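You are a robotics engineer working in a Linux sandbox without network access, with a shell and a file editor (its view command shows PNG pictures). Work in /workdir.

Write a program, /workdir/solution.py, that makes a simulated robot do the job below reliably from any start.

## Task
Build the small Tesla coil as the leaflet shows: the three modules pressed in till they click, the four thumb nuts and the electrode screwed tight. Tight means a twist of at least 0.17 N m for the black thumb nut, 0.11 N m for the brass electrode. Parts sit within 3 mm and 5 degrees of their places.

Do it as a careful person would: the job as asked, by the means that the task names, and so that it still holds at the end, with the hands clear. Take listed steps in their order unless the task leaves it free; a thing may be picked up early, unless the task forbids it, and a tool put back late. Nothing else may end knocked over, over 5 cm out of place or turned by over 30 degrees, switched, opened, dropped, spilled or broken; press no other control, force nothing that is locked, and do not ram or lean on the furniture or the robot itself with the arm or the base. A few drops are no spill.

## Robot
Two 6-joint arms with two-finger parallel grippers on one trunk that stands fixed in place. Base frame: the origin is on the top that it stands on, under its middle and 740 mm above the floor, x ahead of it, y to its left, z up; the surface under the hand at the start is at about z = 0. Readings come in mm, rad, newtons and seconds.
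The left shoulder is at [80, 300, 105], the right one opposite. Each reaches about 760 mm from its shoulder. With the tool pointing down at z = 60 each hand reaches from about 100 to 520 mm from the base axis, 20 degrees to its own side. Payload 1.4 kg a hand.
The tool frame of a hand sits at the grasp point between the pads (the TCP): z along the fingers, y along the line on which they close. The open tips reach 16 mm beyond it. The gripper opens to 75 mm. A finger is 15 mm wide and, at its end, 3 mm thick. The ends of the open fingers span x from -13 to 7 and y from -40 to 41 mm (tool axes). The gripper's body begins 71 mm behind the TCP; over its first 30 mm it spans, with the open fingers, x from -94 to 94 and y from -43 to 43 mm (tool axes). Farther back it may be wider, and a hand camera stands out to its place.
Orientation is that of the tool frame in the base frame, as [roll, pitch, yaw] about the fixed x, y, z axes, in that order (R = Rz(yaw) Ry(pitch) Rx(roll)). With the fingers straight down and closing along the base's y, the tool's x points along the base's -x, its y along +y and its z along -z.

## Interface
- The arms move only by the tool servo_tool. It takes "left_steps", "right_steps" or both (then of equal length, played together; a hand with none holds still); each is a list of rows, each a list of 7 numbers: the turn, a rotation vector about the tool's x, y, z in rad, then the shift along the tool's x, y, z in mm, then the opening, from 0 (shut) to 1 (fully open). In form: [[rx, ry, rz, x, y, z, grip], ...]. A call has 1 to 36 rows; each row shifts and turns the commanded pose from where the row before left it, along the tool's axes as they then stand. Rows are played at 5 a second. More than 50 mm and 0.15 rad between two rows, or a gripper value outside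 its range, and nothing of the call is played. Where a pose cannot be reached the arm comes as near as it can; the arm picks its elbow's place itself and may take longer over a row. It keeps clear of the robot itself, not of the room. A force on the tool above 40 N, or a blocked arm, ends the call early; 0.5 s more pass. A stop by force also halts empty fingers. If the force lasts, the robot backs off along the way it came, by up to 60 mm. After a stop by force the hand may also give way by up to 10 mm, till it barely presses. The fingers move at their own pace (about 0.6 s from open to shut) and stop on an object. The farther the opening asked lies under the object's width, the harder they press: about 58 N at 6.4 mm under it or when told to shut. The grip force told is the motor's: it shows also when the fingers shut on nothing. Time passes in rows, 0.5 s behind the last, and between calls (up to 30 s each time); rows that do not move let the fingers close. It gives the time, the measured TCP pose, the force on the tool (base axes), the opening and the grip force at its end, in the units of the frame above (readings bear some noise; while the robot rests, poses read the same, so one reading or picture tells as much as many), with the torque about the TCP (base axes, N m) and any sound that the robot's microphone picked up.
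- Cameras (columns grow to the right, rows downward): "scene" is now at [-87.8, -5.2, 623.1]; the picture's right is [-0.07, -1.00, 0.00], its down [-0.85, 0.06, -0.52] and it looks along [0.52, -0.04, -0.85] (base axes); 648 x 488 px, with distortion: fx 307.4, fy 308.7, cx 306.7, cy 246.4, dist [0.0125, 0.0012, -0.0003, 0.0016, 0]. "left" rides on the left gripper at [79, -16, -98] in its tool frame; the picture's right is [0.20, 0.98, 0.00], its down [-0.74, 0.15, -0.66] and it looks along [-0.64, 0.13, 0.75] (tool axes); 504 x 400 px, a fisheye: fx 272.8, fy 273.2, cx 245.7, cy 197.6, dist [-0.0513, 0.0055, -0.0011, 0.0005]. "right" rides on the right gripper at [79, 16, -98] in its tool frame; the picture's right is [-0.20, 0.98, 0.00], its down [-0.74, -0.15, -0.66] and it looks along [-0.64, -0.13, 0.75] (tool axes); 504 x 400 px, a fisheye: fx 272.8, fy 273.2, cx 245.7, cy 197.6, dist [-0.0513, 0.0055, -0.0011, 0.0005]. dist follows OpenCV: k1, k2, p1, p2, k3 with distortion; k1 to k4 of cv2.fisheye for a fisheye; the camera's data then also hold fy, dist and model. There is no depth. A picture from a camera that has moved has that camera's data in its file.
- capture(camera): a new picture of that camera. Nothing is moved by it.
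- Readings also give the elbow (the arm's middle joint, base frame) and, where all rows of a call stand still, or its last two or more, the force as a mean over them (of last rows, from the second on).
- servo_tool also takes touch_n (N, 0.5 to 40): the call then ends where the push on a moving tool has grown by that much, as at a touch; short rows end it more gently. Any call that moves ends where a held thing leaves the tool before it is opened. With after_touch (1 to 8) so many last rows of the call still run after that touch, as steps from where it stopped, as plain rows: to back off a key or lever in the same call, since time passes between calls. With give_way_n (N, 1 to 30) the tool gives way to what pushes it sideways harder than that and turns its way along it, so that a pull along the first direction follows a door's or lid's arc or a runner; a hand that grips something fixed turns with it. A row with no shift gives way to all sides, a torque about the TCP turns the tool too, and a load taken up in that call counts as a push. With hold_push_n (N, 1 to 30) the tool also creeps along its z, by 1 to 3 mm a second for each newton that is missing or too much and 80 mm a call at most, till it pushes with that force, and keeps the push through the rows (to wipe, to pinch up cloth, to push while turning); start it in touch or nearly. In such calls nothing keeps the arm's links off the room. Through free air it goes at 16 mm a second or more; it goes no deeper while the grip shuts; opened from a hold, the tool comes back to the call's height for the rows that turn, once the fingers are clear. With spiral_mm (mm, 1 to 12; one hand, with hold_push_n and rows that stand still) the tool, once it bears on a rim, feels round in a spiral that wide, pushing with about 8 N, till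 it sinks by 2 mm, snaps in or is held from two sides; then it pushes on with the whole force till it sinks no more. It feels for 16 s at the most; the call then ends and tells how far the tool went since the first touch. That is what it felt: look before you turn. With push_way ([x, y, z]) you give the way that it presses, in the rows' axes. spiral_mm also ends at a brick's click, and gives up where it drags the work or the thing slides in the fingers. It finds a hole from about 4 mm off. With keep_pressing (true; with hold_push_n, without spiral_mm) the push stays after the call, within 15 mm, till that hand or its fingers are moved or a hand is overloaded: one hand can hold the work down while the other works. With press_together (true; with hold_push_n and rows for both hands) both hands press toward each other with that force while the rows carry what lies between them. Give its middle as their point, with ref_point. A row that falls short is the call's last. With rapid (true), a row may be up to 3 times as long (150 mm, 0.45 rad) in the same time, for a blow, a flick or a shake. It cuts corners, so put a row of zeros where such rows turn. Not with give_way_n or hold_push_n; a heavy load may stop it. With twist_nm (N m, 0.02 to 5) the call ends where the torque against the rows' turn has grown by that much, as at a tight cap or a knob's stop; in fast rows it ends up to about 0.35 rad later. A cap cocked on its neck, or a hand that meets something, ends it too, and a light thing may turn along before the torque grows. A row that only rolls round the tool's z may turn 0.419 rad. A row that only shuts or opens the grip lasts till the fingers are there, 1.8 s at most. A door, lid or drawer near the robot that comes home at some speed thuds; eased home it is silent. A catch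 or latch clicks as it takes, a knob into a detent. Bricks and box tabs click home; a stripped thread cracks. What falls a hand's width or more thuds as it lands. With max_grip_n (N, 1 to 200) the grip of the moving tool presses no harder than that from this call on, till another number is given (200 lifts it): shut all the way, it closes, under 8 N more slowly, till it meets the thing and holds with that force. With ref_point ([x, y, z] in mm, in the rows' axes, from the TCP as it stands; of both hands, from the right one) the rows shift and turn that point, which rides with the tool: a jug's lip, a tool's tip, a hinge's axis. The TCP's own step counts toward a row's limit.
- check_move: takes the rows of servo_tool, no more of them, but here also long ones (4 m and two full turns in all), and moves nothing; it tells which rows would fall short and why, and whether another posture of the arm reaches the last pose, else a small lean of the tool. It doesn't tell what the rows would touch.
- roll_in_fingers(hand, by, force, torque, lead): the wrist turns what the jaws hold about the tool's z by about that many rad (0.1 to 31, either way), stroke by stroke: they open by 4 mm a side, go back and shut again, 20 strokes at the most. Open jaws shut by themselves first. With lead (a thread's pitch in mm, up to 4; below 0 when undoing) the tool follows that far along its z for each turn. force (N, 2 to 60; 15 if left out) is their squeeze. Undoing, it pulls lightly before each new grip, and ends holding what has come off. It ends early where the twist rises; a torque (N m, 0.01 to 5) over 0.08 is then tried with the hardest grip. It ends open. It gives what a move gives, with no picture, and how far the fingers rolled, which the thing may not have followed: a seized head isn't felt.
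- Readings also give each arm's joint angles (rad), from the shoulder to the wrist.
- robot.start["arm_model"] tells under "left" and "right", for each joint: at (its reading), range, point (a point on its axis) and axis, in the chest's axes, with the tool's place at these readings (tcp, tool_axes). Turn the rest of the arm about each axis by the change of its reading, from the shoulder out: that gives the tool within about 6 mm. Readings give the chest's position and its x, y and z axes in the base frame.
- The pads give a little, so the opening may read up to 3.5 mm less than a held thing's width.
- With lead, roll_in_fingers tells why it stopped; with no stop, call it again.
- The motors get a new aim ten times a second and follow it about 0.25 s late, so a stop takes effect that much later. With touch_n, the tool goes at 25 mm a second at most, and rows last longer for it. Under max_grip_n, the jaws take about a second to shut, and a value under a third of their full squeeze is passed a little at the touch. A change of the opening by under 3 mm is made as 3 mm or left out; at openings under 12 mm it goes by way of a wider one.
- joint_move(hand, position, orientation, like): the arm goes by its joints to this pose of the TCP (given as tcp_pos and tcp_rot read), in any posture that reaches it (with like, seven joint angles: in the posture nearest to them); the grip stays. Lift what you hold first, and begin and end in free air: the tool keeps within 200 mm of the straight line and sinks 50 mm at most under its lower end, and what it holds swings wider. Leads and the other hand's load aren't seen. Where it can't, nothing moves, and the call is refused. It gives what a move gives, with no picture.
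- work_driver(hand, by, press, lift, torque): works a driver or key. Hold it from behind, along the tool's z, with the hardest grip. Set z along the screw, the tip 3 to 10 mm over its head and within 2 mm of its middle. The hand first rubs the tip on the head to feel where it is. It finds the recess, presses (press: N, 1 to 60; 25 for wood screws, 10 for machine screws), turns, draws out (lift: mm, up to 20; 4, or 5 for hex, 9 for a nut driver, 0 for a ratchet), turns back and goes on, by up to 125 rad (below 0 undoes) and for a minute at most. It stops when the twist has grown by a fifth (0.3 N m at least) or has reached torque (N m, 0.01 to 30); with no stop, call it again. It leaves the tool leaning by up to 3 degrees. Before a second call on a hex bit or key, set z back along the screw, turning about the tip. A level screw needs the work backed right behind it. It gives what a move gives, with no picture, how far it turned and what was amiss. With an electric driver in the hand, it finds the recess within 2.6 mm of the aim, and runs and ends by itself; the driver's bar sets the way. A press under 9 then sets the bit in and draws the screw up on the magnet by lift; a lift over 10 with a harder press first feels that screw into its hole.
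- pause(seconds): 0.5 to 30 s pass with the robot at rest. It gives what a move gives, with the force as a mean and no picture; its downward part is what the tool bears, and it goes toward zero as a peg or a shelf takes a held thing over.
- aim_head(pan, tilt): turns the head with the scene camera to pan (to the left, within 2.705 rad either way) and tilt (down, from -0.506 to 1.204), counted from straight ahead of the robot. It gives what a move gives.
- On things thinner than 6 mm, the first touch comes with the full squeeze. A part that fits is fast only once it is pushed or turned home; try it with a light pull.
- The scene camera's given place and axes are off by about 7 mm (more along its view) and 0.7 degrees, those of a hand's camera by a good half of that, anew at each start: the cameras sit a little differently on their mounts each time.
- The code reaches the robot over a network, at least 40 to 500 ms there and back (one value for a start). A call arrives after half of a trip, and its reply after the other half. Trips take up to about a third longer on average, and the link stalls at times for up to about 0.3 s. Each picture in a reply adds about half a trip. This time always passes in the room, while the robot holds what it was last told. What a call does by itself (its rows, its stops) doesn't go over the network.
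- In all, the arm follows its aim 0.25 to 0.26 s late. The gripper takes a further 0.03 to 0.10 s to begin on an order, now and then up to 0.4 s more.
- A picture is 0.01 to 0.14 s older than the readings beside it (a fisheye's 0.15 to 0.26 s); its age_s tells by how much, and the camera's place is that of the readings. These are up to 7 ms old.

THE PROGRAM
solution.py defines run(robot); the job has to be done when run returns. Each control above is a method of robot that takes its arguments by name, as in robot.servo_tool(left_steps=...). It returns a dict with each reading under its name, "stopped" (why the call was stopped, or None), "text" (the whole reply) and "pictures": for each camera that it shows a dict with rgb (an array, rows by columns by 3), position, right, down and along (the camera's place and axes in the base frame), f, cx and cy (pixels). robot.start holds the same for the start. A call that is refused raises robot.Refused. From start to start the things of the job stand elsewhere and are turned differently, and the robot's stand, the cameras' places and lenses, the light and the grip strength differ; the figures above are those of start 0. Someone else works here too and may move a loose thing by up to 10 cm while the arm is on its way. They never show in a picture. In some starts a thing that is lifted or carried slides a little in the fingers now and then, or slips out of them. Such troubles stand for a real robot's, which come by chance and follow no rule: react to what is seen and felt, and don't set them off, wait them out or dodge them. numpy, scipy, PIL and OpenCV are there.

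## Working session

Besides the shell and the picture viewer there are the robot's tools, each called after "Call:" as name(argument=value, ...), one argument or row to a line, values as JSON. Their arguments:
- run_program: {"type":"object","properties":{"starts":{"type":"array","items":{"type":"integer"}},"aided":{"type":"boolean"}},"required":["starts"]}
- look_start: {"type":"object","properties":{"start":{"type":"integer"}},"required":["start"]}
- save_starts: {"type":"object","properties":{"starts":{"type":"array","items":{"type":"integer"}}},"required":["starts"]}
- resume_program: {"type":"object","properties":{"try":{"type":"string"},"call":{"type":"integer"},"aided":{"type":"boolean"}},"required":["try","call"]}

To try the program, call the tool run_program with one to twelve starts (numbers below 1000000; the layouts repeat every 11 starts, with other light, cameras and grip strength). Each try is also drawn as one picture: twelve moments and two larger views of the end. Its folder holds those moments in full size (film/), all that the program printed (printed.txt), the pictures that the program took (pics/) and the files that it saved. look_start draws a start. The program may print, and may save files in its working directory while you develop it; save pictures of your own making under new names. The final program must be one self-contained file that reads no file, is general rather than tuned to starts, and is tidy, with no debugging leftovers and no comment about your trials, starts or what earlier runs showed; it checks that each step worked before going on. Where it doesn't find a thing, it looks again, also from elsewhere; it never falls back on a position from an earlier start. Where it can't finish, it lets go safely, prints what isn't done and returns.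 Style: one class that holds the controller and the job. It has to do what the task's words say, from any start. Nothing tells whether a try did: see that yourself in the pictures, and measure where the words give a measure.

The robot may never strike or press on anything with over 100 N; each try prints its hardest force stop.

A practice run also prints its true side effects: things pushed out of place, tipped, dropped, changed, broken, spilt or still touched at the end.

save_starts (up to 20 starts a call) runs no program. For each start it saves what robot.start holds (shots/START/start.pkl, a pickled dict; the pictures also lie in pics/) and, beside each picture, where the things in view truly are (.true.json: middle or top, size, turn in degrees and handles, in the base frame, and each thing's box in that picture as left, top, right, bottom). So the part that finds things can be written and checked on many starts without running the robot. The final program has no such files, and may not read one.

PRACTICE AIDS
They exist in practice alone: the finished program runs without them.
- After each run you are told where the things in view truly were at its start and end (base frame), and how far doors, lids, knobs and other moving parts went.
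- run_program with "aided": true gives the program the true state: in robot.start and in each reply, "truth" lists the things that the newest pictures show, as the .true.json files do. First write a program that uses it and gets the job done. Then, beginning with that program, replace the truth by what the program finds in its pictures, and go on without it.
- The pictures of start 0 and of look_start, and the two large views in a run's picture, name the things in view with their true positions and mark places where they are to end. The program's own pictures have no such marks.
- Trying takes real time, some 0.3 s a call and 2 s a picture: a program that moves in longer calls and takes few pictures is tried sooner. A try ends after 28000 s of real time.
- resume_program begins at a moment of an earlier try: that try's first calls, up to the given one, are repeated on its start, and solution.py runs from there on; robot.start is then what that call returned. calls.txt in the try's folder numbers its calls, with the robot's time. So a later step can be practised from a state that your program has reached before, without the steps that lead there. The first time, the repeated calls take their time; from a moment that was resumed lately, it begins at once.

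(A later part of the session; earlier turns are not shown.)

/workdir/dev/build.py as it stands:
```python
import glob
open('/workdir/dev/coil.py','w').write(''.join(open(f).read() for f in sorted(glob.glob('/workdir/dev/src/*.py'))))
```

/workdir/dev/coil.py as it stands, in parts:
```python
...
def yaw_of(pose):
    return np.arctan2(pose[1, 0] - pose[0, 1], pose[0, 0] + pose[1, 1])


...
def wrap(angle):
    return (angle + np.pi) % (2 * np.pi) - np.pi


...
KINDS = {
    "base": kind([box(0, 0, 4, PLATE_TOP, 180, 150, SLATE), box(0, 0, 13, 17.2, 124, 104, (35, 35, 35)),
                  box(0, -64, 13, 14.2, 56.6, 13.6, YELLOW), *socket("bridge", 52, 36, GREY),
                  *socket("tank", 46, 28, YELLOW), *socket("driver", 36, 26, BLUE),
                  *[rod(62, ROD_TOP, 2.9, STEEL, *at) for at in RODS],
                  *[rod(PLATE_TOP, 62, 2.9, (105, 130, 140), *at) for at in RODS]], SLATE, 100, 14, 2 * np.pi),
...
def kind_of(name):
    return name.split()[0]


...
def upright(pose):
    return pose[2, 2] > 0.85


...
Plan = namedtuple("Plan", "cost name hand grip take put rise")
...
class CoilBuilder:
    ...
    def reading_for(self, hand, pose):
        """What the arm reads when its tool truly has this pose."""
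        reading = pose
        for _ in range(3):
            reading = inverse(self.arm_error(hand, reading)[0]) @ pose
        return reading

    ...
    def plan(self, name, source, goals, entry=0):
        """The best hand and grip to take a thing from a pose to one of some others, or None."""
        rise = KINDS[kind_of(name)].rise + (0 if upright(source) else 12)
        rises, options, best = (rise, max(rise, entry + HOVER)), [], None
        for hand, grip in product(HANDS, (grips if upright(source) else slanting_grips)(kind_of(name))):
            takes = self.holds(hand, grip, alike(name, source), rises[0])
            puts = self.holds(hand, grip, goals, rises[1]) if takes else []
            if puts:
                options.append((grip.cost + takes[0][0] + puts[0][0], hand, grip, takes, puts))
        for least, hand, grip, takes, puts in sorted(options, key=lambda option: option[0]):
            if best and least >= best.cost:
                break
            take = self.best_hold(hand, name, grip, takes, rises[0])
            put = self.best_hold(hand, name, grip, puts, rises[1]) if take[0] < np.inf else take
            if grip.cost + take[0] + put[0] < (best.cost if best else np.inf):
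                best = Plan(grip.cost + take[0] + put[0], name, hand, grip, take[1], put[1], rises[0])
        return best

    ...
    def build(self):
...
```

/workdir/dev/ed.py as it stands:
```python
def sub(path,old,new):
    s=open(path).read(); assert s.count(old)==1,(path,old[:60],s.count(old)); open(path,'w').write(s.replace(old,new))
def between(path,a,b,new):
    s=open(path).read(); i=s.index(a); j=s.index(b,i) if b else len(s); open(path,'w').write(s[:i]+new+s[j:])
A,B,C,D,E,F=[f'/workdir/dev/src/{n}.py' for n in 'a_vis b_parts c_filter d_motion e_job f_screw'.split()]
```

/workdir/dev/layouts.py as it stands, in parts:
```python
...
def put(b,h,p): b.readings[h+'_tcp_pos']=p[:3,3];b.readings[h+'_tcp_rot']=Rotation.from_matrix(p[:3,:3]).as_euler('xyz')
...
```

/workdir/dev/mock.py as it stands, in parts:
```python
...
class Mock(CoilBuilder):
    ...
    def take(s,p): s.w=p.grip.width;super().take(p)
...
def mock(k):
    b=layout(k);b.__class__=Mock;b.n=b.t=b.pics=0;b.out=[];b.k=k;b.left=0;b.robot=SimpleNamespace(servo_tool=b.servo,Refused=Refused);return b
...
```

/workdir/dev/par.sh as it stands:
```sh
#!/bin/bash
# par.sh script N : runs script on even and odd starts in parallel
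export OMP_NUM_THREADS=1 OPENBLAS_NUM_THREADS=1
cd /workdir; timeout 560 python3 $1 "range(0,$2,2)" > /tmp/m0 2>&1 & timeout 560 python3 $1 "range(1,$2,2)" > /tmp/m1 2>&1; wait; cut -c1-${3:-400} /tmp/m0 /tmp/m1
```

View /workdir/v/a.png

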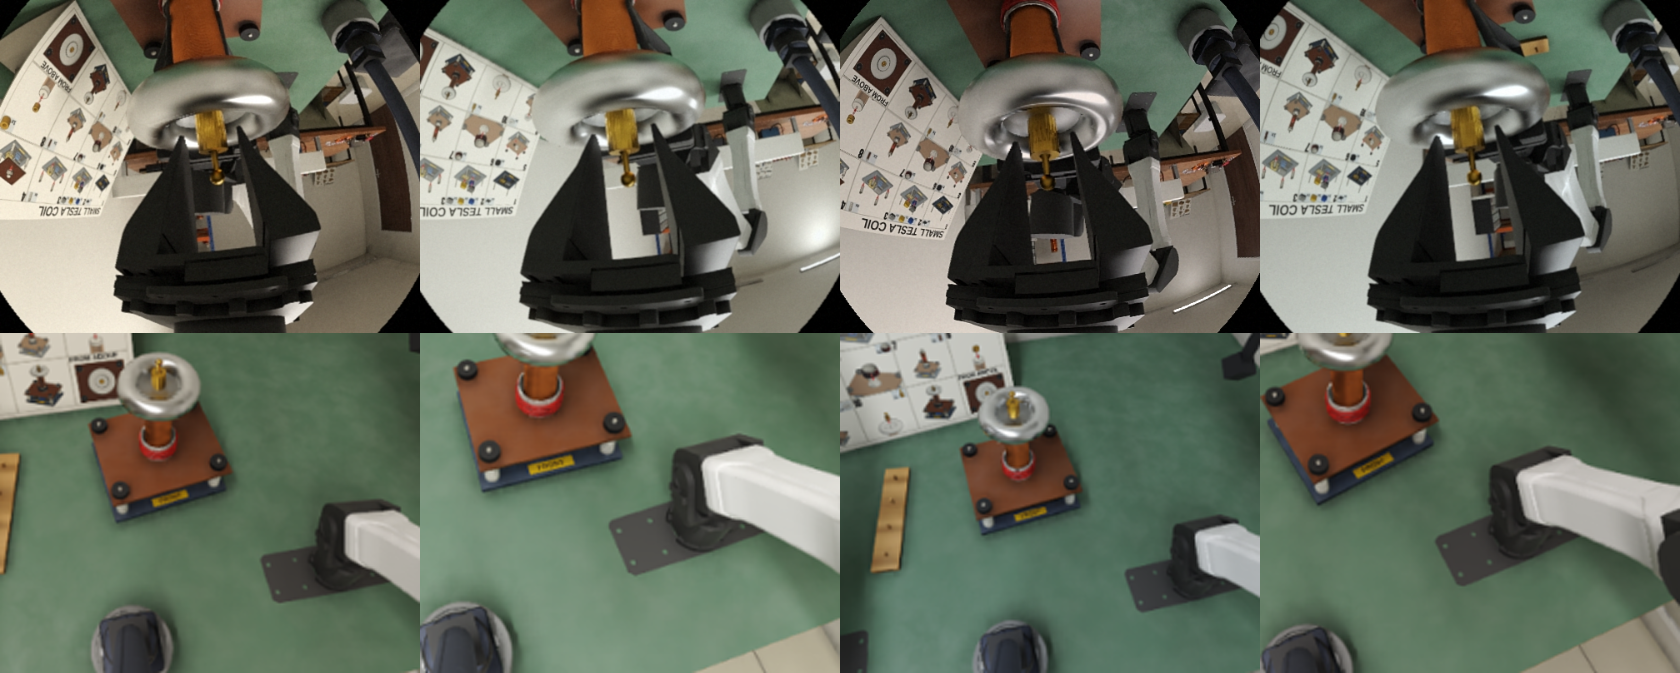

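```bash
cd /workdir; python3 - <<'E'
import sys; sys.path.insert(0,'dev')
from ed import *
sub(E,'''            if grip.cost + take[0] + put[0] < (best.cost if best else np.inf):
                best = Plan(grip.cost + take[0] + put[0], name, hand, grip, take[1], put[1], rises[0])
''','''            cost = grip.cost + take[0] + put[0]
            if cost < np.inf and KINDS[kind_of(name)].turn and upright(source) and take[1][:3, 0] @ put[1][:3, 0] < 0:
                cost += 2  # it would be turned end for end
            if cost < (best.cost if best else np.inf):
                best = Plan(cost, name, hand, grip, take[1], put[1], rises[0])
''')
E
python3 dev/build.py; cat dev/mock.py
```

```text
"""Flow test on the true layouts with an ideal robot and no pictures."""
import sys; sys.path.insert(0,'/workdir/dev')
from layouts import *
class Refused(Exception): pass
class Mock(CoilBuilder):
    def capture(s,c): s.n+=1;s.t+=1.3;s.pics+=1
    def study(s,v,c,*names): return {n:True for n in names}
    def check_table(s): s.capture(0)
    def search_missing(s,v,c): pass
    def raise_hands(s): pass
    def place(s,h,seat,m): s.seat=seat;s.out.append(seat.kind[:3]+h[0].upper()+('' if seat.parent else '*'));super().place(h,seat,m)
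    def take(s,p): s.w=p.grip.width;super().take(p)
    def steady(s,h,n): w=s.w;s.w=37.5;s.dump('steady',h,n);super().steady(h,n);s.w=w;s.out.append(f(np.degrees(s.angles(h)),0))
    def turn_tight(s,n,seat,p): s.w=p.grip.width;s.cur=(n,seat);s.out.append(f'{p.hand[0]}{np.degrees(p.spins[0]-p.spins[-1]):.0f}');super().turn_tight(n,seat,p)
    def report(s,t):
        s.out.append('\n   '+t)
        if t.startswith('Setback'):
            s.left-=1
            if s.left<0: raise Cap()
    def dump(s,tag,*a):
        d={k:v for k,v in s.__dict__.items() if k not in('robot',)};pickle.dump((d,a),open(f'/tmp/st/{s.k}_{s.n}_{tag}.pkl','wb'));s.out.append(f'<{s.k}_{s.n}_{tag}>')
    def travel(s,h,p):
        t=time.time()
        try: super().travel(h,p)
        except RuntimeError: s.dump('travel',h,p);raise
        if time.time()-t>4: s.out.append(f'(travel {time.time()-t:.0f}s)')
    def plan_stopover(s,n,seat):
        t=time.time();r=super().plan_stopover(n,seat)
        if not r: s.dump('plan',n,seat)
        if time.time()-t>4: s.out.append(f'(stop {time.time()-t:.0f}s)')
        return r
    def plan_righting(s,n,seat):
        t=time.time();p=super().plan_righting(n,seat)
        if not p: s.dump('right',n,seat)
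        else:
            L=lambda T:f'{np.degrees(np.arccos(-T[2,2]))*-np.sign(T[2,0]):.0f}'
            s.out.append(f'[{time.time()-t:.0f}s c{p.cost:.1f} w{p.grip.width:.0f} {L(p.take@p.grip.tool)}>{L(p.put@p.grip.tool)} z{p.put[2,2]:.0f}]')
        return p
    def servo(s,**a):
        s.n+=1;r={'stopped':None}
        for h in HANDS:
            rows=a.get(h+'_steps')
            if not rows: continue
            assert len(rows)<=36
            p=s.reading(h);k=3 if a.get('rapid') else 1;s.t+=0.9+0.2*len(rows)
            for row in rows:
                assert np.linalg.norm(row[3:6])<=50*k and np.linalg.norm(row[:3])<=0.15*k,row
                p=p@frame(row[3:6],row[:3])
                if joint_room(s.arms[h],arm_angles(s.arms[h],p))<-0.01: s.out.append(f'!LIM{np.argmin(np.minimum(s.arms[h].high-arm_angles(s.arms[h],p),arm_angles(s.arms[h],p)-s.arms[h].low))+1}:{sys._getframe(4).f_code.co_name}:{np.degrees(joint_room(s.arms[h],arm_angles(s.arms[h],p))):.0f}')
            if 'hold_push_n' in a:
                p=raised(p,-(s.offset(s.arms[h].held,s.seat)[2]-s.seat.thread));r['heard']='snap'
            if 'twist_nm' in a and s.offset(*s.cur)[2]<=0.01: r['stopped']='torque'
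            r[h+'_tcp_pos']=p[:3,3];r[h+'_tcp_rot']=Rotation.from_matrix(p[:3,:3]).as_euler('xyz');r[h+'_moment']=[0,0,0]
            r[h+'_width']=rows[-1][6]*75 or (s.readings[h+'_width'] if s.arms[h].held else s.w-1.5)
        return r
def mock(k):
    b=layout(k);b.__class__=Mock;b.n=b.t=b.pics=0;b.out=[];b.k=k;b.left=0;b.robot=SimpleNamespace(servo_tool=b.servo,Refused=Refused);return b
def load(name):
    d,a=pickle.load(open(f'/tmp/st/{name}.pkl','rb'));b=Mock.__new__(Mock);b.__dict__.update(d);b.robot=SimpleNamespace(servo_tool=b.servo,Refused=Refused);return b,a
def worst(b,h,a,top=3):
    arm=b.arms[h];t=arm_links(arm,a)[-1];col,up,fo,wr=b.arm_bodies(h,a);o=HANDS[h=='left']
    mv={'fingers':(fingers(round(b.readings[h+'_width'] if arm.held else max(arm.opening,b.readings[h+'_width']))),t),'bulk':(arm.bulk,t)}
    if arm.held: mv['load']=(b.body(arm.held),t@b.things[arm.held].local)
    R=[(round(distance_between(*m,*x,60),1),km,ko) for km,m in mv.items() for ko,x in(('col',col),('up',up))];mv.update(fore=fo,wrist=wr,upper=up)
    ob={k:(b.body(k),b.pose(k),0) for k in b.parts()+[o+' fingers'] if k!=arm.held};ob.update(mast=(MAST,np.eye(4),5),table=(TABLE_TOP,np.eye(4),0))
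    ob.update({'o'+k:(*x,20) for k,x in zip(('col','up','fore','wrist','bulk'),b.arm_bodies(o)+[(b.arms[o].bulk,b.pose(o))])})
    R+=[(round(distance_between(*m,*x[:2],80)-x[2],1),km,ko) for km,m in mv.items() for ko,x in ob.items()]
    return ' '.join(f'{d}:{a}/{c}' for d,a,c in sorted(R)[:top])
if __name__=='__main__':
  for k in eval(sys.argv[1]):
    b=mock(k);t=time.time()
    with suppress(Cap): b.build()
    print(k,f'calls {b.n} pics {b.pics} sim {b.t:.0f} cpu {time.time()-t:.0f}',' '.join(b.out),flush=True)
```

```bash
cd /workdir; cat > dev/tflip.py <<'E'
from mock import *
class M(Mock):
    def to_do(s): return [x for x in super().to_do() if x.step<8]
    def travel(s,h,p):
        if s.quick:
            r=s.reading_for(h,p);s.readings.update({h+'_tcp_pos':r[:3,3],h+'_tcp_rot':Rotation.from_matrix(r[:3,:3]).as_euler('xyz')})
        else: super().travel(h,p)
    def take(s,p):
        if KINDS[kind_of(p.name)].turn: s.out.append(f"[{p.cost:.1f} {np.degrees(wrap(yaw_of(p.put)-yaw_of(p.take))):.0f}]")
        super().take(p)
for k in eval(sys.argv[1]):
    b=mock(k);b.__class__=M;b.quick=False;t=time.time()
    with suppress(Cap): b.build()
    print(k,f'cpu {time.time()-t:.0f}',' '.join(b.out).replace('\n',''),flush=True)
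E
time bash dev/par.sh dev/tflip.py 11 300
```

```text
0 cpu 19 [1.0 25] driL [2.5 45] tanL [4.3 -155] briL insL insL insL insL [0.8 13] decR    The coil is built.
2 cpu 13 [1.4 -7] driL [1.2 -33] tanR [1.2 4] briR insR insL insR insL [0.8 -18] decR    The coil is built.
4 cpu 20 [2.4 -34] driL [1.4 0] tanR [1.6 -16] briR insR insR insR insR [0.6 2] decR    The coil is built.
6 cpu 29 [1.5 -6] driR [1.8 1] tanR [3.4 19] briR insR (travel 5s) insR insR insR [0.6 4] decR (travel 8s)    The coil is built.
8 cpu 17 [1.1 -15] driR [0.8 -8] tanR [1.8 -6] briL insR insR insR insL [0.6 -10] decR    The coil is built.
10 cpu 38 [1.4 -28] driL [1.3 8] tanR [1.0 -21] briL insL insL insL (travel 18s) insL [0.9 7] decR (travel 6s)    The coil is built.
1 cpu 17 [1.2 -15] driR [0.9 10] tanR [1.9 -21] briR insR insR insR insL [0.6 -1] decR    The coil is built.
3 cpu 20 [1.3 -34] driR [1.1 3] tanR [1.5 -21] briR insR insR insR insR [0.6 -5] decR    The coil is built.
5 cpu 15 [1.5 1] driR [1.4 -4] tanR [1.4 20] briR insR insL insR insL [0.7 4] decR    The coil is built.
7 cpu 24 [2.8 -4] driL [2.4 6] tanL [4.9 -10] (travel 7s) briL (travel 4s) insL insL insL insL [0.7 -17] decL    The coil is built.
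9 cpu 16 [1.2 40] driL [2.6 17] tanL (travel 4s) [1.0 6] briL insL insL insL insL [0.8 14] decR    The coil is built.
real	2m17.040s
user	3m47.712s
sys	0m0.283s
```

```bash
cd /workdir; grep -hE "PLAN bridge|LOWER bridge" runs/030_start22/log.txt | cut -c1-200; grep -hE -B3 "LOWER bridge" runs/030_start22/log.txt | grep -o "heard[^,]*"; cp dev/coil.py solution.py; cp solution.py dev/final_v2.py; diff dev/final_v1.py solution.py
```

```text
#55 t133 PLAN bridge ('left', '1.2', 'lean', 0, 'w', 30, '[-64 -18 128 70 4 33]', '[-54 15 90 74 4 14]') 0.3s
#62 t144 PLAN bridge ('left', '1.4', 'lean', 0, 'w', 46, '[-45 -20 129 71 3 -40]', '[-60 4 104 72 4 99]') 0.3s
#81 t191 LOWER bridge [-0.4 0.2 12.2] -> [-0.4 -0.4 -0.8] tilt [0.9 0.1 0.1] True
heard': 'snap'}
1610,1611c1610,1614
<             if grip.cost + take[0] + put[0] < (best.cost if best else np.inf):
<                 best = Plan(grip.cost + take[0] + put[0], name, hand, grip, take[1], put[1], rises[0])
---
>             cost = grip.cost + take[0] + put[0]
>             if cost < np.inf and KINDS[kind_of(name)].turn and upright(source) and take[1][:3, 0] @ put[1][:3, 0] < 0:
>                 cost += 2  # it would be turned end for end
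>             if cost < (best.cost if best else np.inf):
>                 best = Plan(cost, name, hand, grip, take[1], put[1], rises[0])
```

Call:
run_program(
  starts=[33,39,40,43],
)

```text
start 33: the program ran to its end; ended at 1419 s after 605 calls; force stops 0; side effects: none; picture: runs/037_start33/film.png
truly, at the start (base frame, mm): coil base middle [231.0, 28.0, 41.0], turned -75.0 degrees; white insulator middle [261.0, 266.0, 34.0], turned -89.0 degrees; white insulator middle [311.0, 266.0, 34.0], turned -89.0 degrees; white insulator middle [361.0, 267.0, 34.0], turned -89.0 degrees; white insulator middle [411.0, 267.0, 34.0], turned -89.0 degrees; brown deck plate middle [246.0, -190.0, 16.0], turned -87.0 degrees; red primary coil middle [283.0, -387.0, 17.0], turned -95.0 degrees; slim secondary coil middle [378.0, -109.0, 72.0], turned -95.0 degrees; brass collar middle [198.0, -369.0, 6.0], turned -61.0 degrees; small toroid middle [401.0, -234.0, 14.0], turned -86.0 degrees; finned bridge module middle [134.0, 184.0, 17.0], turned -102.0 degrees; yellow tank capacitor middle [258.0, 181.0, 17.0], turned -120.0 degrees; blue driver module middle [400.0, 182.0, 13.0], turned -101.0 degrees; black thumb nut middle [410.0, 369.0, 7.0], turned -144.0 degrees; black thumb nut middle [190.0, 240.0, 7.0], turned 148.0 degrees; black thumb nut middle [289.0, 337.0, 7.0], turned -163.0 degrees
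truly, at the end (base frame, mm): coil base middle [231.0, 28.0, 41.0], turned -75.0 degrees; white insulator middle [194.0, -59.0, 38.0], turned -164.0 degrees; white insulator middle [155.0, 84.0, 38.0], turned -140.0 degrees; brown deck plate middle [231.0, 28.0, 77.0], turned -75.0 degrees; red primary coil middle [232.0, 27.0, 84.0], turned -5.0 degrees; slim secondary coil middle [231.0, 28.0, 145.0], turned -64.0 degrees; small toroid middle [231.0, 28.0, 206.0], turned -114.0 degrees; black thumb nut middle [154.0, 83.0, 73.0], turned 117.0 degrees; black thumb nut middle [307.0, -28.0, 73.0], turned -54.0 degrees; black thumb nut middle [268.0, 115.0, 73.0], turned 124.0 degrees; black thumb nut middle [194.0, -59.0, 73.0], turned -62.0 degrees; brass electrode middle [231.0, 28.0, 229.0], turned -125.0 degrees; insulator rack middle [337.0, 267.0, 11.0], turned -90.0 degrees
Setback: the left hand cannot reach there.
Setback: the electrode slipped out of the fingers.
The coil is built.

start 39: the program ran to its end; ended at 1327 s after 648 calls; force stops 0; side effects: none; picture: runs/037_start39/film.png
truly, at the start (base frame, mm): coil base middle [272.0, -192.0, 41.0], turned -91.0 degrees; white insulator middle [228.0, 75.0, 34.0], turned -100.0 degrees; white insulator middle [277.0, 67.0, 34.0], turned -100.0 degrees; white insulator middle [326.0, 58.0, 34.0], turned -100.0 degrees; white insulator middle [375.0, 49.0, 34.0], turned -100.0 degrees; brown deck plate middle [231.0, -398.0, 16.0], turned -96.0 degrees; red primary coil middle [383.0, -525.0, 17.0], turned -123.0 degrees; slim secondary coil middle [386.0, -198.0, 72.0], turned -83.0 degrees; brass collar middle [185.0, -544.0, 6.0], turned -96.0 degrees; small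 toroid middle [501.0, -382.0, 14.0], turned -109.0 degrees; finned bridge module middle [223.0, -57.0, 17.0], turned -109.0 degrees; yellow tank capacitor middle [288.0, -41.0, 17.0], turned -87.0 degrees; blue driver module middle [329.0, -12.0, 13.0], turned -99.0 degrees; black thumb nut middle [262.0, 196.0, 7.0], turned -176.0 degrees; black thumb nut middle [328.0, 132.0, 7.0], turned 170.0 degrees; black thumb nut middle [131.0, 84.0, 7.0], turned -159.0 degrees
truly, at the end (base frame, mm): coil base middle [273.0, -192.0, 41.0], turned -91.0 degrees; white insulator middle [215.0, -118.0, 38.0], turned -116.0 degrees; white insulator middle [213.0, -266.0, 38.0], turned -85.0 degrees; white insulator middle [333.0, -120.0, 38.0], turned 29.0 degrees; white insulator middle [332.0, -267.0, 38.0], turned -108.0 degrees; brown deck plate middle [274.0, -192.0, 77.0], turned -91.0 degrees; red primary coil middle [274.0, -191.0, 84.0], turned -64.0 degrees; slim secondary coil middle [273.0, -192.0, 145.0], turned -69.0 degrees; small toroid middle [274.0, -192.0, 206.0], turned -68.0 degrees; finned bridge module middle [289.0, -161.0, 35.0], turned -91.0 degrees; yellow tank capacitor middle [288.0, -227.0, 35.0], turned -90.0 degrees; blue driver module middle [239.0, -192.0, 31.0], turned -90.0 degrees; black thumb nut middle [215.0, -118.0, 73.0], turned 113.0 degrees; black thumb nut middle [333.0, -119.0, 73.0], turned 150.0 degrees; black thumb nut middle [213.0, -266.0, 73.0], turned 90.0 degrees; brass electrode middle [273.0, -192.0, 229.0], turned -147.0 degrees
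The coil is built.

start 40: the program ran to its end; ended at 1878 s after 755 calls; force stops 0; side effects: none; picture: runs/037_start40/film.png
truly, at the start (base frame, mm): coil base middle [267.0, 125.0, 41.0], turned -100.0 degrees; white insulator middle [232.0, 368.0, 34.0], turned -91.0 degrees; white insulator middle [282.0, 367.0, 34.0], turned -91.0 degrees; white insulator middle [332.0, 366.0, 34.0], turned -91.0 degrees; brown deck plate middle [201.0, -96.0, 16.0], turned -83.0 degrees; red primary coil middle [395.0, -256.0, 17.0], turned -91.0 degrees; slim secondary coil middle [461.0, 73.0, 72.0], turned -93.0 degrees; brass collar middle [290.0, -224.0, 6.0], turned -111.0 degrees; small toroid middle [431.0, -71.0, 14.0], turned -119.0 degrees; finned bridge module middle [145.0, 245.0, 17.0], turned -93.0 degrees; yellow tank capacitor middle [222.0, 304.0, 17.0], turned -108.0 degrees; blue driver module middle [405.0, 142.0, 13.0], turned -93.0 degrees; black thumb nut middle [401.0, 417.0, 7.0], turned 150.0 degrees; black thumb nut middle [340.0, 439.0, 7.0], turned 159.0 degrees; black thumb nut middle [258.0, 438.0, 7.0], turned -151.0 degrees; black thumb nut middle [177.0, 429.0, 7.0], turned -153.0 degrees
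truly, at the end (base frame, mm): coil base middle [266.0, 125.0, 41.0], turned -100.0 degrees; white insulator middle [194.0, 63.0, 38.0], turned 144.0 degrees; white insulator middle [220.0, 208.0, 38.0], turned -132.0 degrees; brown deck plate middle [266.0, 125.0, 77.0], turned -100.0 degrees; red primary coil middle [266.0, 125.0, 84.0], turned -33.0 degrees; slim secondary coil middle [494.0, 13.0, 19.0], turned -152.0 degrees; brass collar middle [290.0, -224.0, 6.0], turned -111.0 degrees; small toroid middle [431.0, -71.0, 14.0], turned -119.0 degrees; black thumb nut middle [311.0, 42.0, 73.0], turned 92.0 degrees; black thumb nut middle [337.0, 188.0, 73.0], turned 92.0 degrees; black thumb nut middle [220.0, 209.0, 73.0], turned 120.0 degrees; black thumb nut middle [195.0, 63.0, 73.0], turned 44.0 degrees; brass electrode middle [353.0, -185.0, 22.0], turned 157.0 degrees; insulator rack middle [257.0, 368.0, 11.0], turned -92.0 degrees; coil leaflet middle [549.0, 329.0, 133.0], turned -85.0 degrees
Setback: the secondary is not to be seen.
Setback: the secondary is not to be seen.
Setback: the secondary is not to be seen.
Setback: the right hand has no free way.
Setback: the right hand has no free way.
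Setback: the secondary is not to be seen.
Setback: the right hand has no free way.
Setback: the secondary is not to be seen.
Setback: the right hand has no free way.
Setback: the secondary is not to be seen.
Setback: the right hand has no free way.
Setback: the secondary is not to be seen.
Setback: the right hand has no free way.
Setback: the secondary is not to be seen.
Not done: secondary not in place, collar not in place, toroid not in place, electrode not in place.

start 43: the program ran to its end; ended at 1319 s after 580 calls; force stops 0; side effects: none; picture: runs/037_start43/film.png
truly, at the start (base frame, mm): coil base middle [287.0, -67.0, 41.0], turned -85.0 degrees; white insulator middle [203.0, 173.0, 34.0], turned -96.0 degrees; white insulator middle [252.0, 168.0, 34.0], turned -96.0 degrees; white insulator middle [302.0, 163.0, 34.0], turned -96.0 degrees; white insulator middle [352.0, 157.0, 34.0], turned -96.0 degrees; brown deck plate middle [257.0, -296.0, 16.0], turned -92.0 degrees; red primary coil middle [322.0, -474.0, 17.0], turned -104.0 degrees; slim secondary coil middle [383.0, -232.0, 72.0], turned -96.0 degrees; small toroid middle [509.0, -309.0, 14.0], turned -81.0 degrees; finned bridge module middle [158.0, -17.0, 17.0], turned -65.0 degrees; yellow tank capacitor middle [248.0, 82.0, 17.0], turned -92.0 degrees; blue driver module middle [387.0, 93.0, 13.0], turned -58.0 degrees; black thumb nut middle [393.0, 249.0, 7.0], turned -157.0 degrees; black thumb nut middle [238.0, 286.0, 7.0], turned -170.0 degrees; black thumb nut middle [154.0, 230.0, 7.0], turned 148.0 degrees; black thumb nut middle [102.0, 158.0, 7.0], turned 156.0 degrees
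truly, at the end (base frame, mm): coil base middle [287.0, -67.0, 41.0], turned -85.0 degrees; white insulator middle [221.0, 1.0, 38.0], turned -141.0 degrees; white insulator middle [236.0, -146.0, 38.0], turned -126.0 degrees; white insulator middle [339.0, 12.0, 38.0], turned -118.0 degrees; white insulator middle [353.0, -135.0, 38.0], turned -128.0 degrees; brown deck plate middle [288.0, -66.0, 77.0], turned -85.0 degrees; red primary coil middle [287.0, -66.0, 84.0], turned -14.0 degrees; slim secondary coil middle [288.0, -66.0, 145.0], turned -52.0 degrees; brass collar middle [288.0, -66.0, 199.0], turned 71.0 degrees; small toroid middle [287.0, -66.0, 206.0], turned 26.0 degrees; finned bridge module middle [301.0, -34.0, 35.0], turned -85.0 degrees; yellow tank capacitor middle [306.0, -99.0, 35.0], turned -85.0 degrees; blue driver module middle [254.0, -70.0, 31.0], turned -85.0 degrees; black thumb nut middle [339.0, 12.0, 73.0], turned 132.0 degrees; black thumb nut middle [222.0, 2.0, 73.0], turned 71.0 degrees; black thumb nut middle [235.0, -146.0, 73.0], turned -66.0 degrees
The coil is built.
```

```bash
cd /workdir; ls runs/037_start40/film; ls runs/037_start40/pics | grep png | awk -F_ '$1>500' | tr '\n' ' '; tail -290 runs/037_start40/calls.txt | awk '{printf "%s:%s%s ", $1,int($2),($4=="capture"?"c":"")}'
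```

```text
00_0s.png
01_112s.png
02_256s.png
03_648s.png
04_939s.png
05_1210s.png
06_1329s.png
07_1414s.png
08_1511s.png
09_1684s.png
10_1781s.png
11_1878s.png
507_left.png 512_scene.png 515_right.png 517_right.png 519_right.png 524_right.png 526_right.png 528_right.png 535_right.png 536_scene.png 539_scene.png 541_left.png 543_left.png 546_scene.png 549_scene.png 552_left.png 554_left.png 556_left.png 558_left.png 560_left.png 562_left.png 564_left.png 567_right.png 569_right.png 571_right.png 575_right.png 576_scene.png 579_scene.png 581_left.png 583_left.png 586_scene.png 589_scene.png 592_left.png 594_left.png 596_left.png 598_left.png 600_left.png 602_left.png 604_left.png 607_right.png 609_right.png 611_right.png 615_right.png 616_scene.png 619_scene.png 621_right.png 623_right.png 629_scene.png 632_scene.png 635_scene.png 638_left.png 640_left.png 642_left.png 644_left.png 646_left.png 648_left.png 650_left.png 653_right.png 655_right.png 657_right.png 660_right.png 661_scene.png 664_scene.png 667_scene.png 670_scene.png 673_left.png 675_left.png 677_left.png 679_left.png 681_left.png 683_left.png 685_left.png 688_right.png 690_right.png 692_right.png 695_right.png 696_scene.png 699_scene.png 702_scene.png 705_scene.png 708_left.png 710_left.png 712_left.png 714_left.png 716_left.png 718_left.png 720_left.png 723_right.png 725_right.png 727_right.png 730_right.png 731_scene.png 734_scene.png 737_scene.png 740_scene.png 743_left.png 745_left.png 747_left.png 749_left.png 751_left.png 753_left.png 755_left.png 758_right.png 760_right.png 762_right.png 765_right.png 766_scene.png 769_scene.png 772_scene.png 775_scene.png 778_left.png 780_left.png 782_left.png 784_left.png 786_left.png 788_left.png 790_left.png 793_right.png 795_right.png 797_right.png 800_right.png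 801_scene.png 466:1055c 467:1061 468:1064 469:1064c 470:1066 471:1066c 472:1068 473:1068c 474:1070 475:1071 476:1072 477:1077 478:1077c 479:1079 480:1079c 481:1081 482:1081c 483:1083 484:1085 485:1086 486:1089 487:1091 488:1093 489:1093c 490:1093c 491:1100 492:1105 493:1105c 494:1113 495:1113c 496:1117 497:1117c 498:1134 499:1137 500:1137c 501:1140 502:1144 503:1144c 504:1145 505:1151 506:1151c 507:1154 508:1154c 509:1158 510:1158c 511:1165 512:1165c 513:1170 514:1170c 515:1176 516:1176c 517:1181 518:1181c 519:1187 520:1192 521:1192c 522:1195 523:1195c 524:1201 525:1201c 526:1210 527:1213 528:1213c 529:1213c 530:1215 531:1218 532:1218c 533:1225 534:1225c 535:1232 536:1232c 537:1250 538:1252 539:1253c 540:1256 541:1259 542:1260c 543:1261 544:1267 545:1267c 546:1270 547:1270c 548:1273 549:1273c 550:1281 551:1281c 552:1286 553:1286c 554:1291 555:1291c 556:1296 557:1296c 558:1303 559:1307 560:1307c 561:1311 562:1311c 563:1316 564:1316c 565:1325 566:1328 567:1328c 568:1329c 569:1330 570:1334 571:1334c 572:1341 573:1342c 574:1349 575:1349c 576:1361 577:1370 578:1372 579:1387 580:1392 581:1392c 582:1405 583:1407 584:1407c 585:1410 586:1414 587:1414c 588:1415 589:1421 590:1421c 591:1424 592:1424c 593:1427 594:1427c 595:1435 596:1435c 597:1440 598:1440c 599:1446 600:1446c 601:1450 602:1450c 603:1457 604:1461 605:1462c 606:1465 607:1465c 608:1471 609:1471c 610:1480 611:1483 612:1483c 613:1483c 614:1485 615:1488 616:1488c 617:1501 618:1503 619:1503c 620:1507 621:1510 622:1510c 623:1512 624:1517 625:1517c 626:1521 627:1521c 628:1524 629:1524c 630:1532 631:1532c 632:1537 633:1537c 634:1542 635:1542c 636:1547 637:1547c 638:1554 639:1558 640:1558c 641:1562 642:1562c 643:1568 644:1568c 645:1576 646:1580 647:1580c 648:1580c 649:1582 650:1585 651:1585c 652:1600 653:1602 654:1603c 655:1606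 656:1609 657:1609c 658:1611 659:1616 660:1616c 661:1620 662:1620c 663:1623 664:1623c 665:1631 666:1631c 667:1636 668:1636c 669:1641 670:1641c 671:1646 672:1646c 673:1652 674:1657 675:1657c 676:1660 677:1661c 678:1666 679:1666c 680:1675 681:1678 682:1678c 683:1679c 684:1680 685:1683 686:1683c 687:1697 688:1699 689:1699c 690:1703 691:1706 692:1706c 693:1708 694:1713 695:1713c 696:1716 697:1716c 698:1720 699:1720c 700:1728 701:1728c 702:1732 703:1733c 704:1738 705:1738c 706:1743 707:1743c 708:1749 709:1754 710:1754c 711:1757 712:1757c 713:1763 714:1763c 715:1772 716:1775 717:1775c 718:1775c 719:1777 720:1780 721:1780c 722:1794 723:1796 724:1796c 725:1800 726:1803 727:1803c 728:1805 729:1810 730:1810c 731:1814 732:1814c 733:1817 734:1817c 735:1825 736:1825c 737:1829 738:1830c 739:1835 740:1835c 741:1840 742:1840c 743:1847 744:1851 745:1851c 746:1854 747:1855c 748:1860 749:1860c 750:1869 751:1872 752:1872c 753:1873c 754:1874 755:1877 
```

View /workdir/runs/037_start40/film.png

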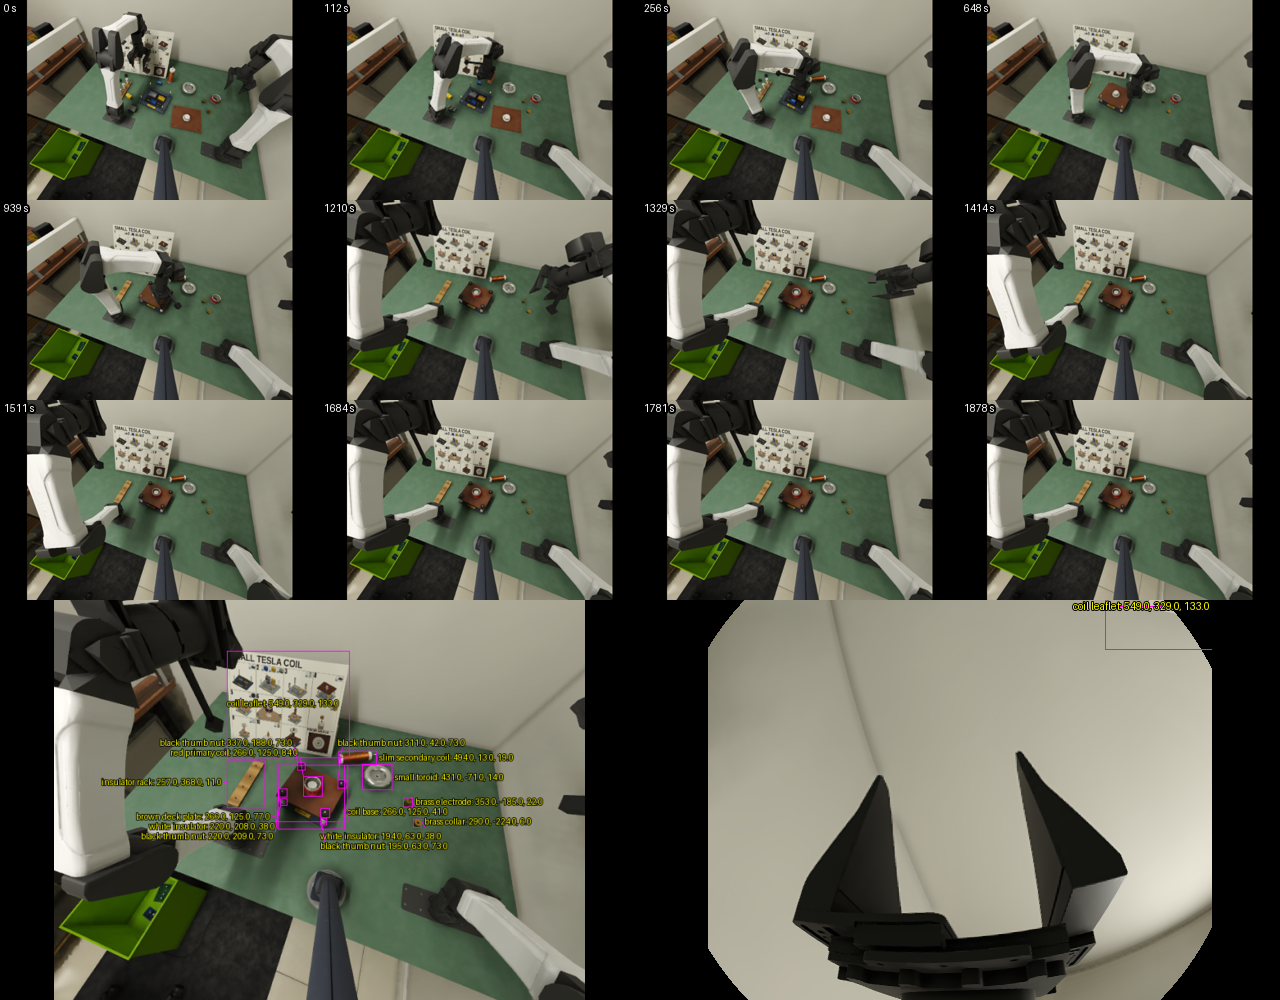

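```bash
cd /workdir; ls runs/037_start40/pics | grep png | awk -F_ '$1<125' | tr '\n' ' '; echo; head -100 runs/037_start40/calls.txt | awk '{printf "%s:%s%s ", $1,int($2),($4=="capture"?"c":"")}'; cat runs/037_start40/pics/001_*.json 2>/dev/null | head -c 600; python3 - <<'E'
import glob,cv2,numpy as np,os
P=[p for p in sorted(glob.glob('runs/037_start40/pics/*.png')) if 1<int(os.path.basename(p)[:3])<100]
ims=[]
for p in P:
    im=cv2.imread(p)
    if 'scene' in p: im=im[60:320,130:460]
    im=cv2.resize(im,(300,238));cv2.putText(im,os.path.basename(p)[:-4],(4,18),0,0.6,(0,255,255),2);ims.append(im)
ims=ims[:36]
while len(ims)%6: ims.append(0*ims[0])
cv2.imwrite('v/a.png',np.vstack([np.hstack(ims[i:i+6]) for i in range(0,len(ims),6)]))
E
```

```text
000_left.png 000_right.png 000_scene.png 002_scene.png 006_scene.png 010_scene.png 014_left.png 016_left.png 019_left.png 022_left.png 025_left.png 028_left.png 030_left.png 034_right.png 037_right.png 040_right.png 044_right.png 045_scene.png 049_left.png 052_left.png 054_left.png 060_left.png 062_left.png 065_left.png 071_left.png 072_scene.png 075_left.png 077_left.png 079_left.png 085_left.png 088_left.png 091_left.png 101_left.png 102_scene.png 105_left.png 107_left.png 110_left.png 115_left.png 121_left.png 122_scene.png 124_left.png 
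1:3 2:3c 3:20 4:23 5:23c 6:26 7:30 8:30c 9:32 10:37 11:37c 12:41 13:41c 14:45 15:45c 16:53 17:53c 18:58 19:58c 20:64 21:64c 22:69 23:69c 24:75 25:80 26:80c 27:84 28:84c 29:89 30:89c 31:98 32:101 33:101c 34:102c 35:106 36:112 37:112c 38:114 39:115 40:115c 41:117 42:117c 43:118 44:119 45:120 46:122 47:122c 48:124 49:124c 50:127 51:127c 52:130 53:131 54:135 55:137 56:137c 57:138c 58:147 59:147c 60:149 61:149c 62:151 63:151c 64:152 65:153 66:154 67:157 68:157c 69:160 70:161 71:161c 72:163 73:165 74:165c 75:167 76:168 77:170 78:172 79:174 80:178 81:180 82:180c 83:181c 84:192 85:192c 86:195 87:195c 88:198 89:198 90:199c 91:200 92:201 93:203 94:203c 95:205 96:207 97:209 98:211 99:212 100:212c 
```

View /workdir/v/a.png

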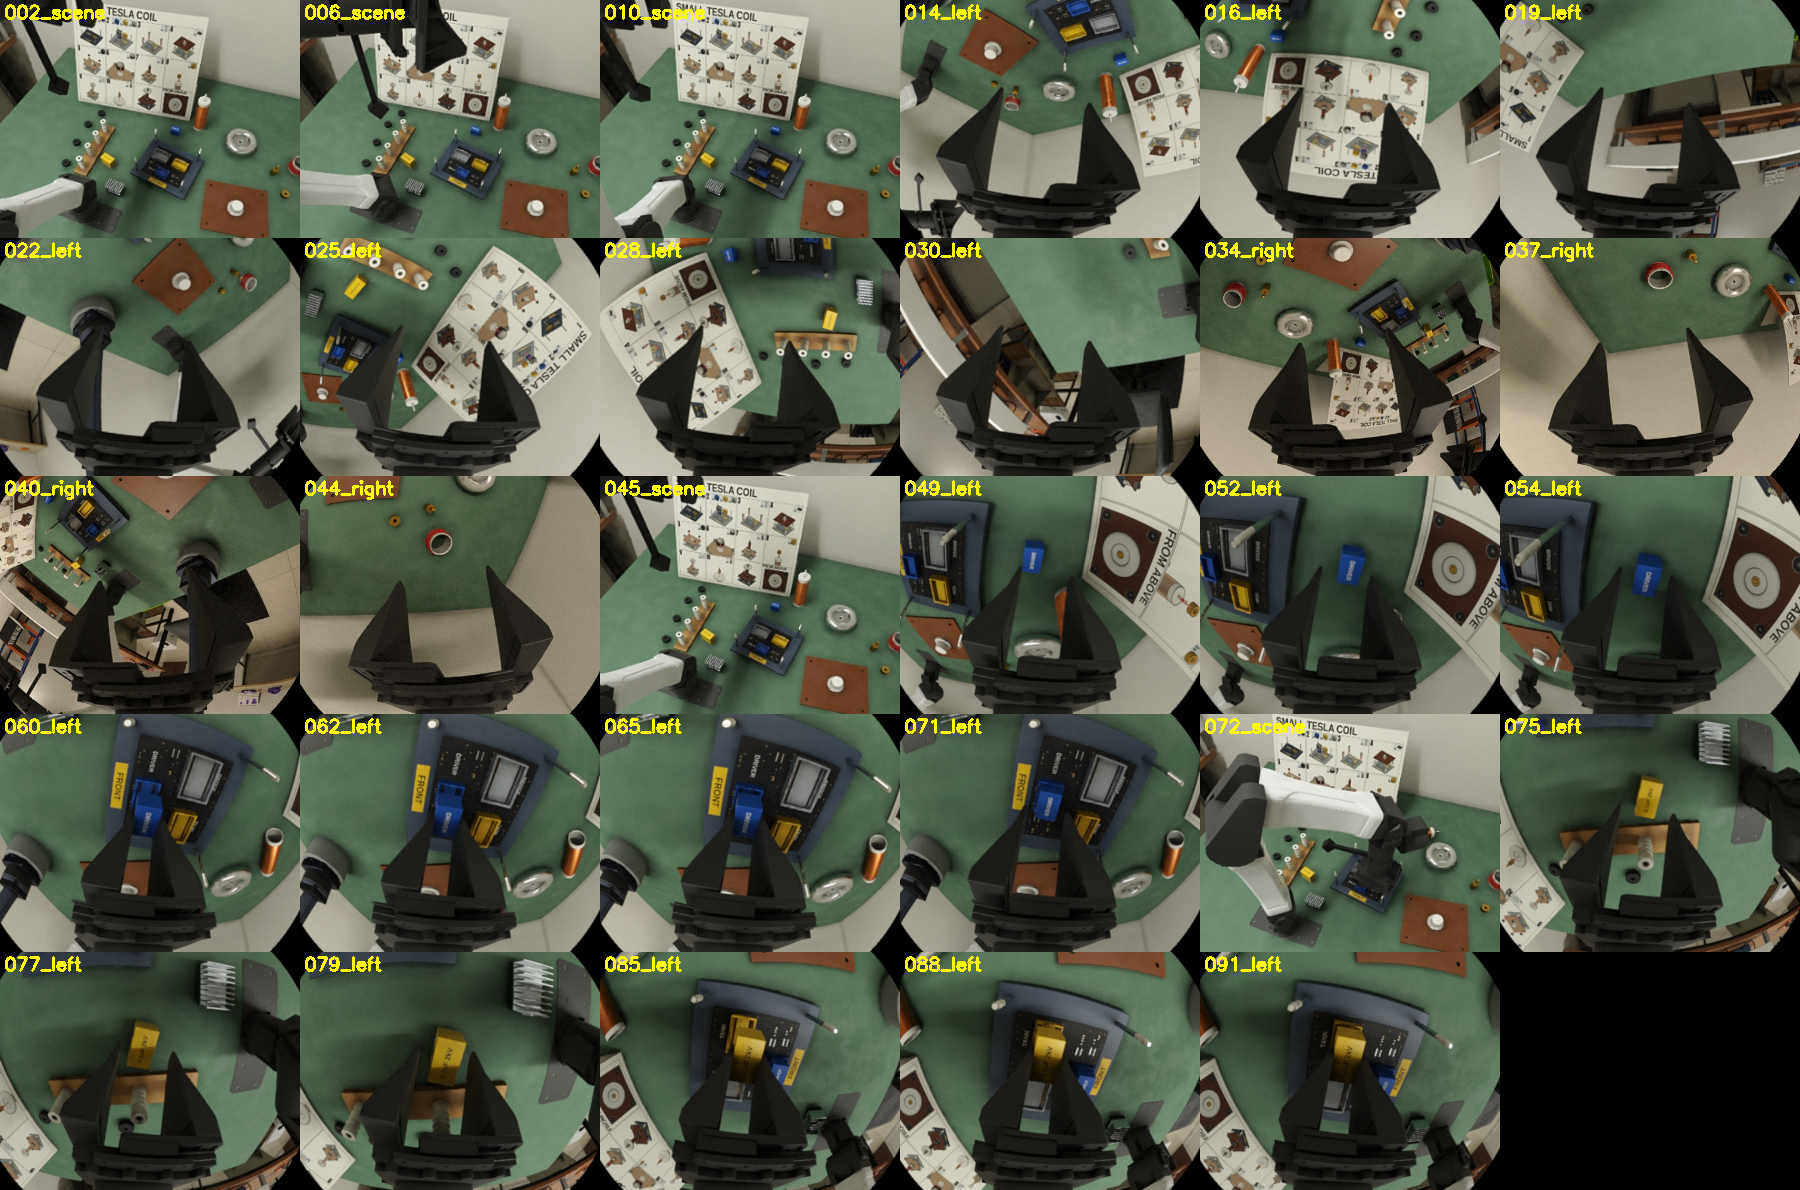

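Call:
save_starts(
  starts=[40],
)

```text
shots/40: start.pkl, pics/000_scene.true.json, pics/000_right.true.json, pics/000_left.true.json
```

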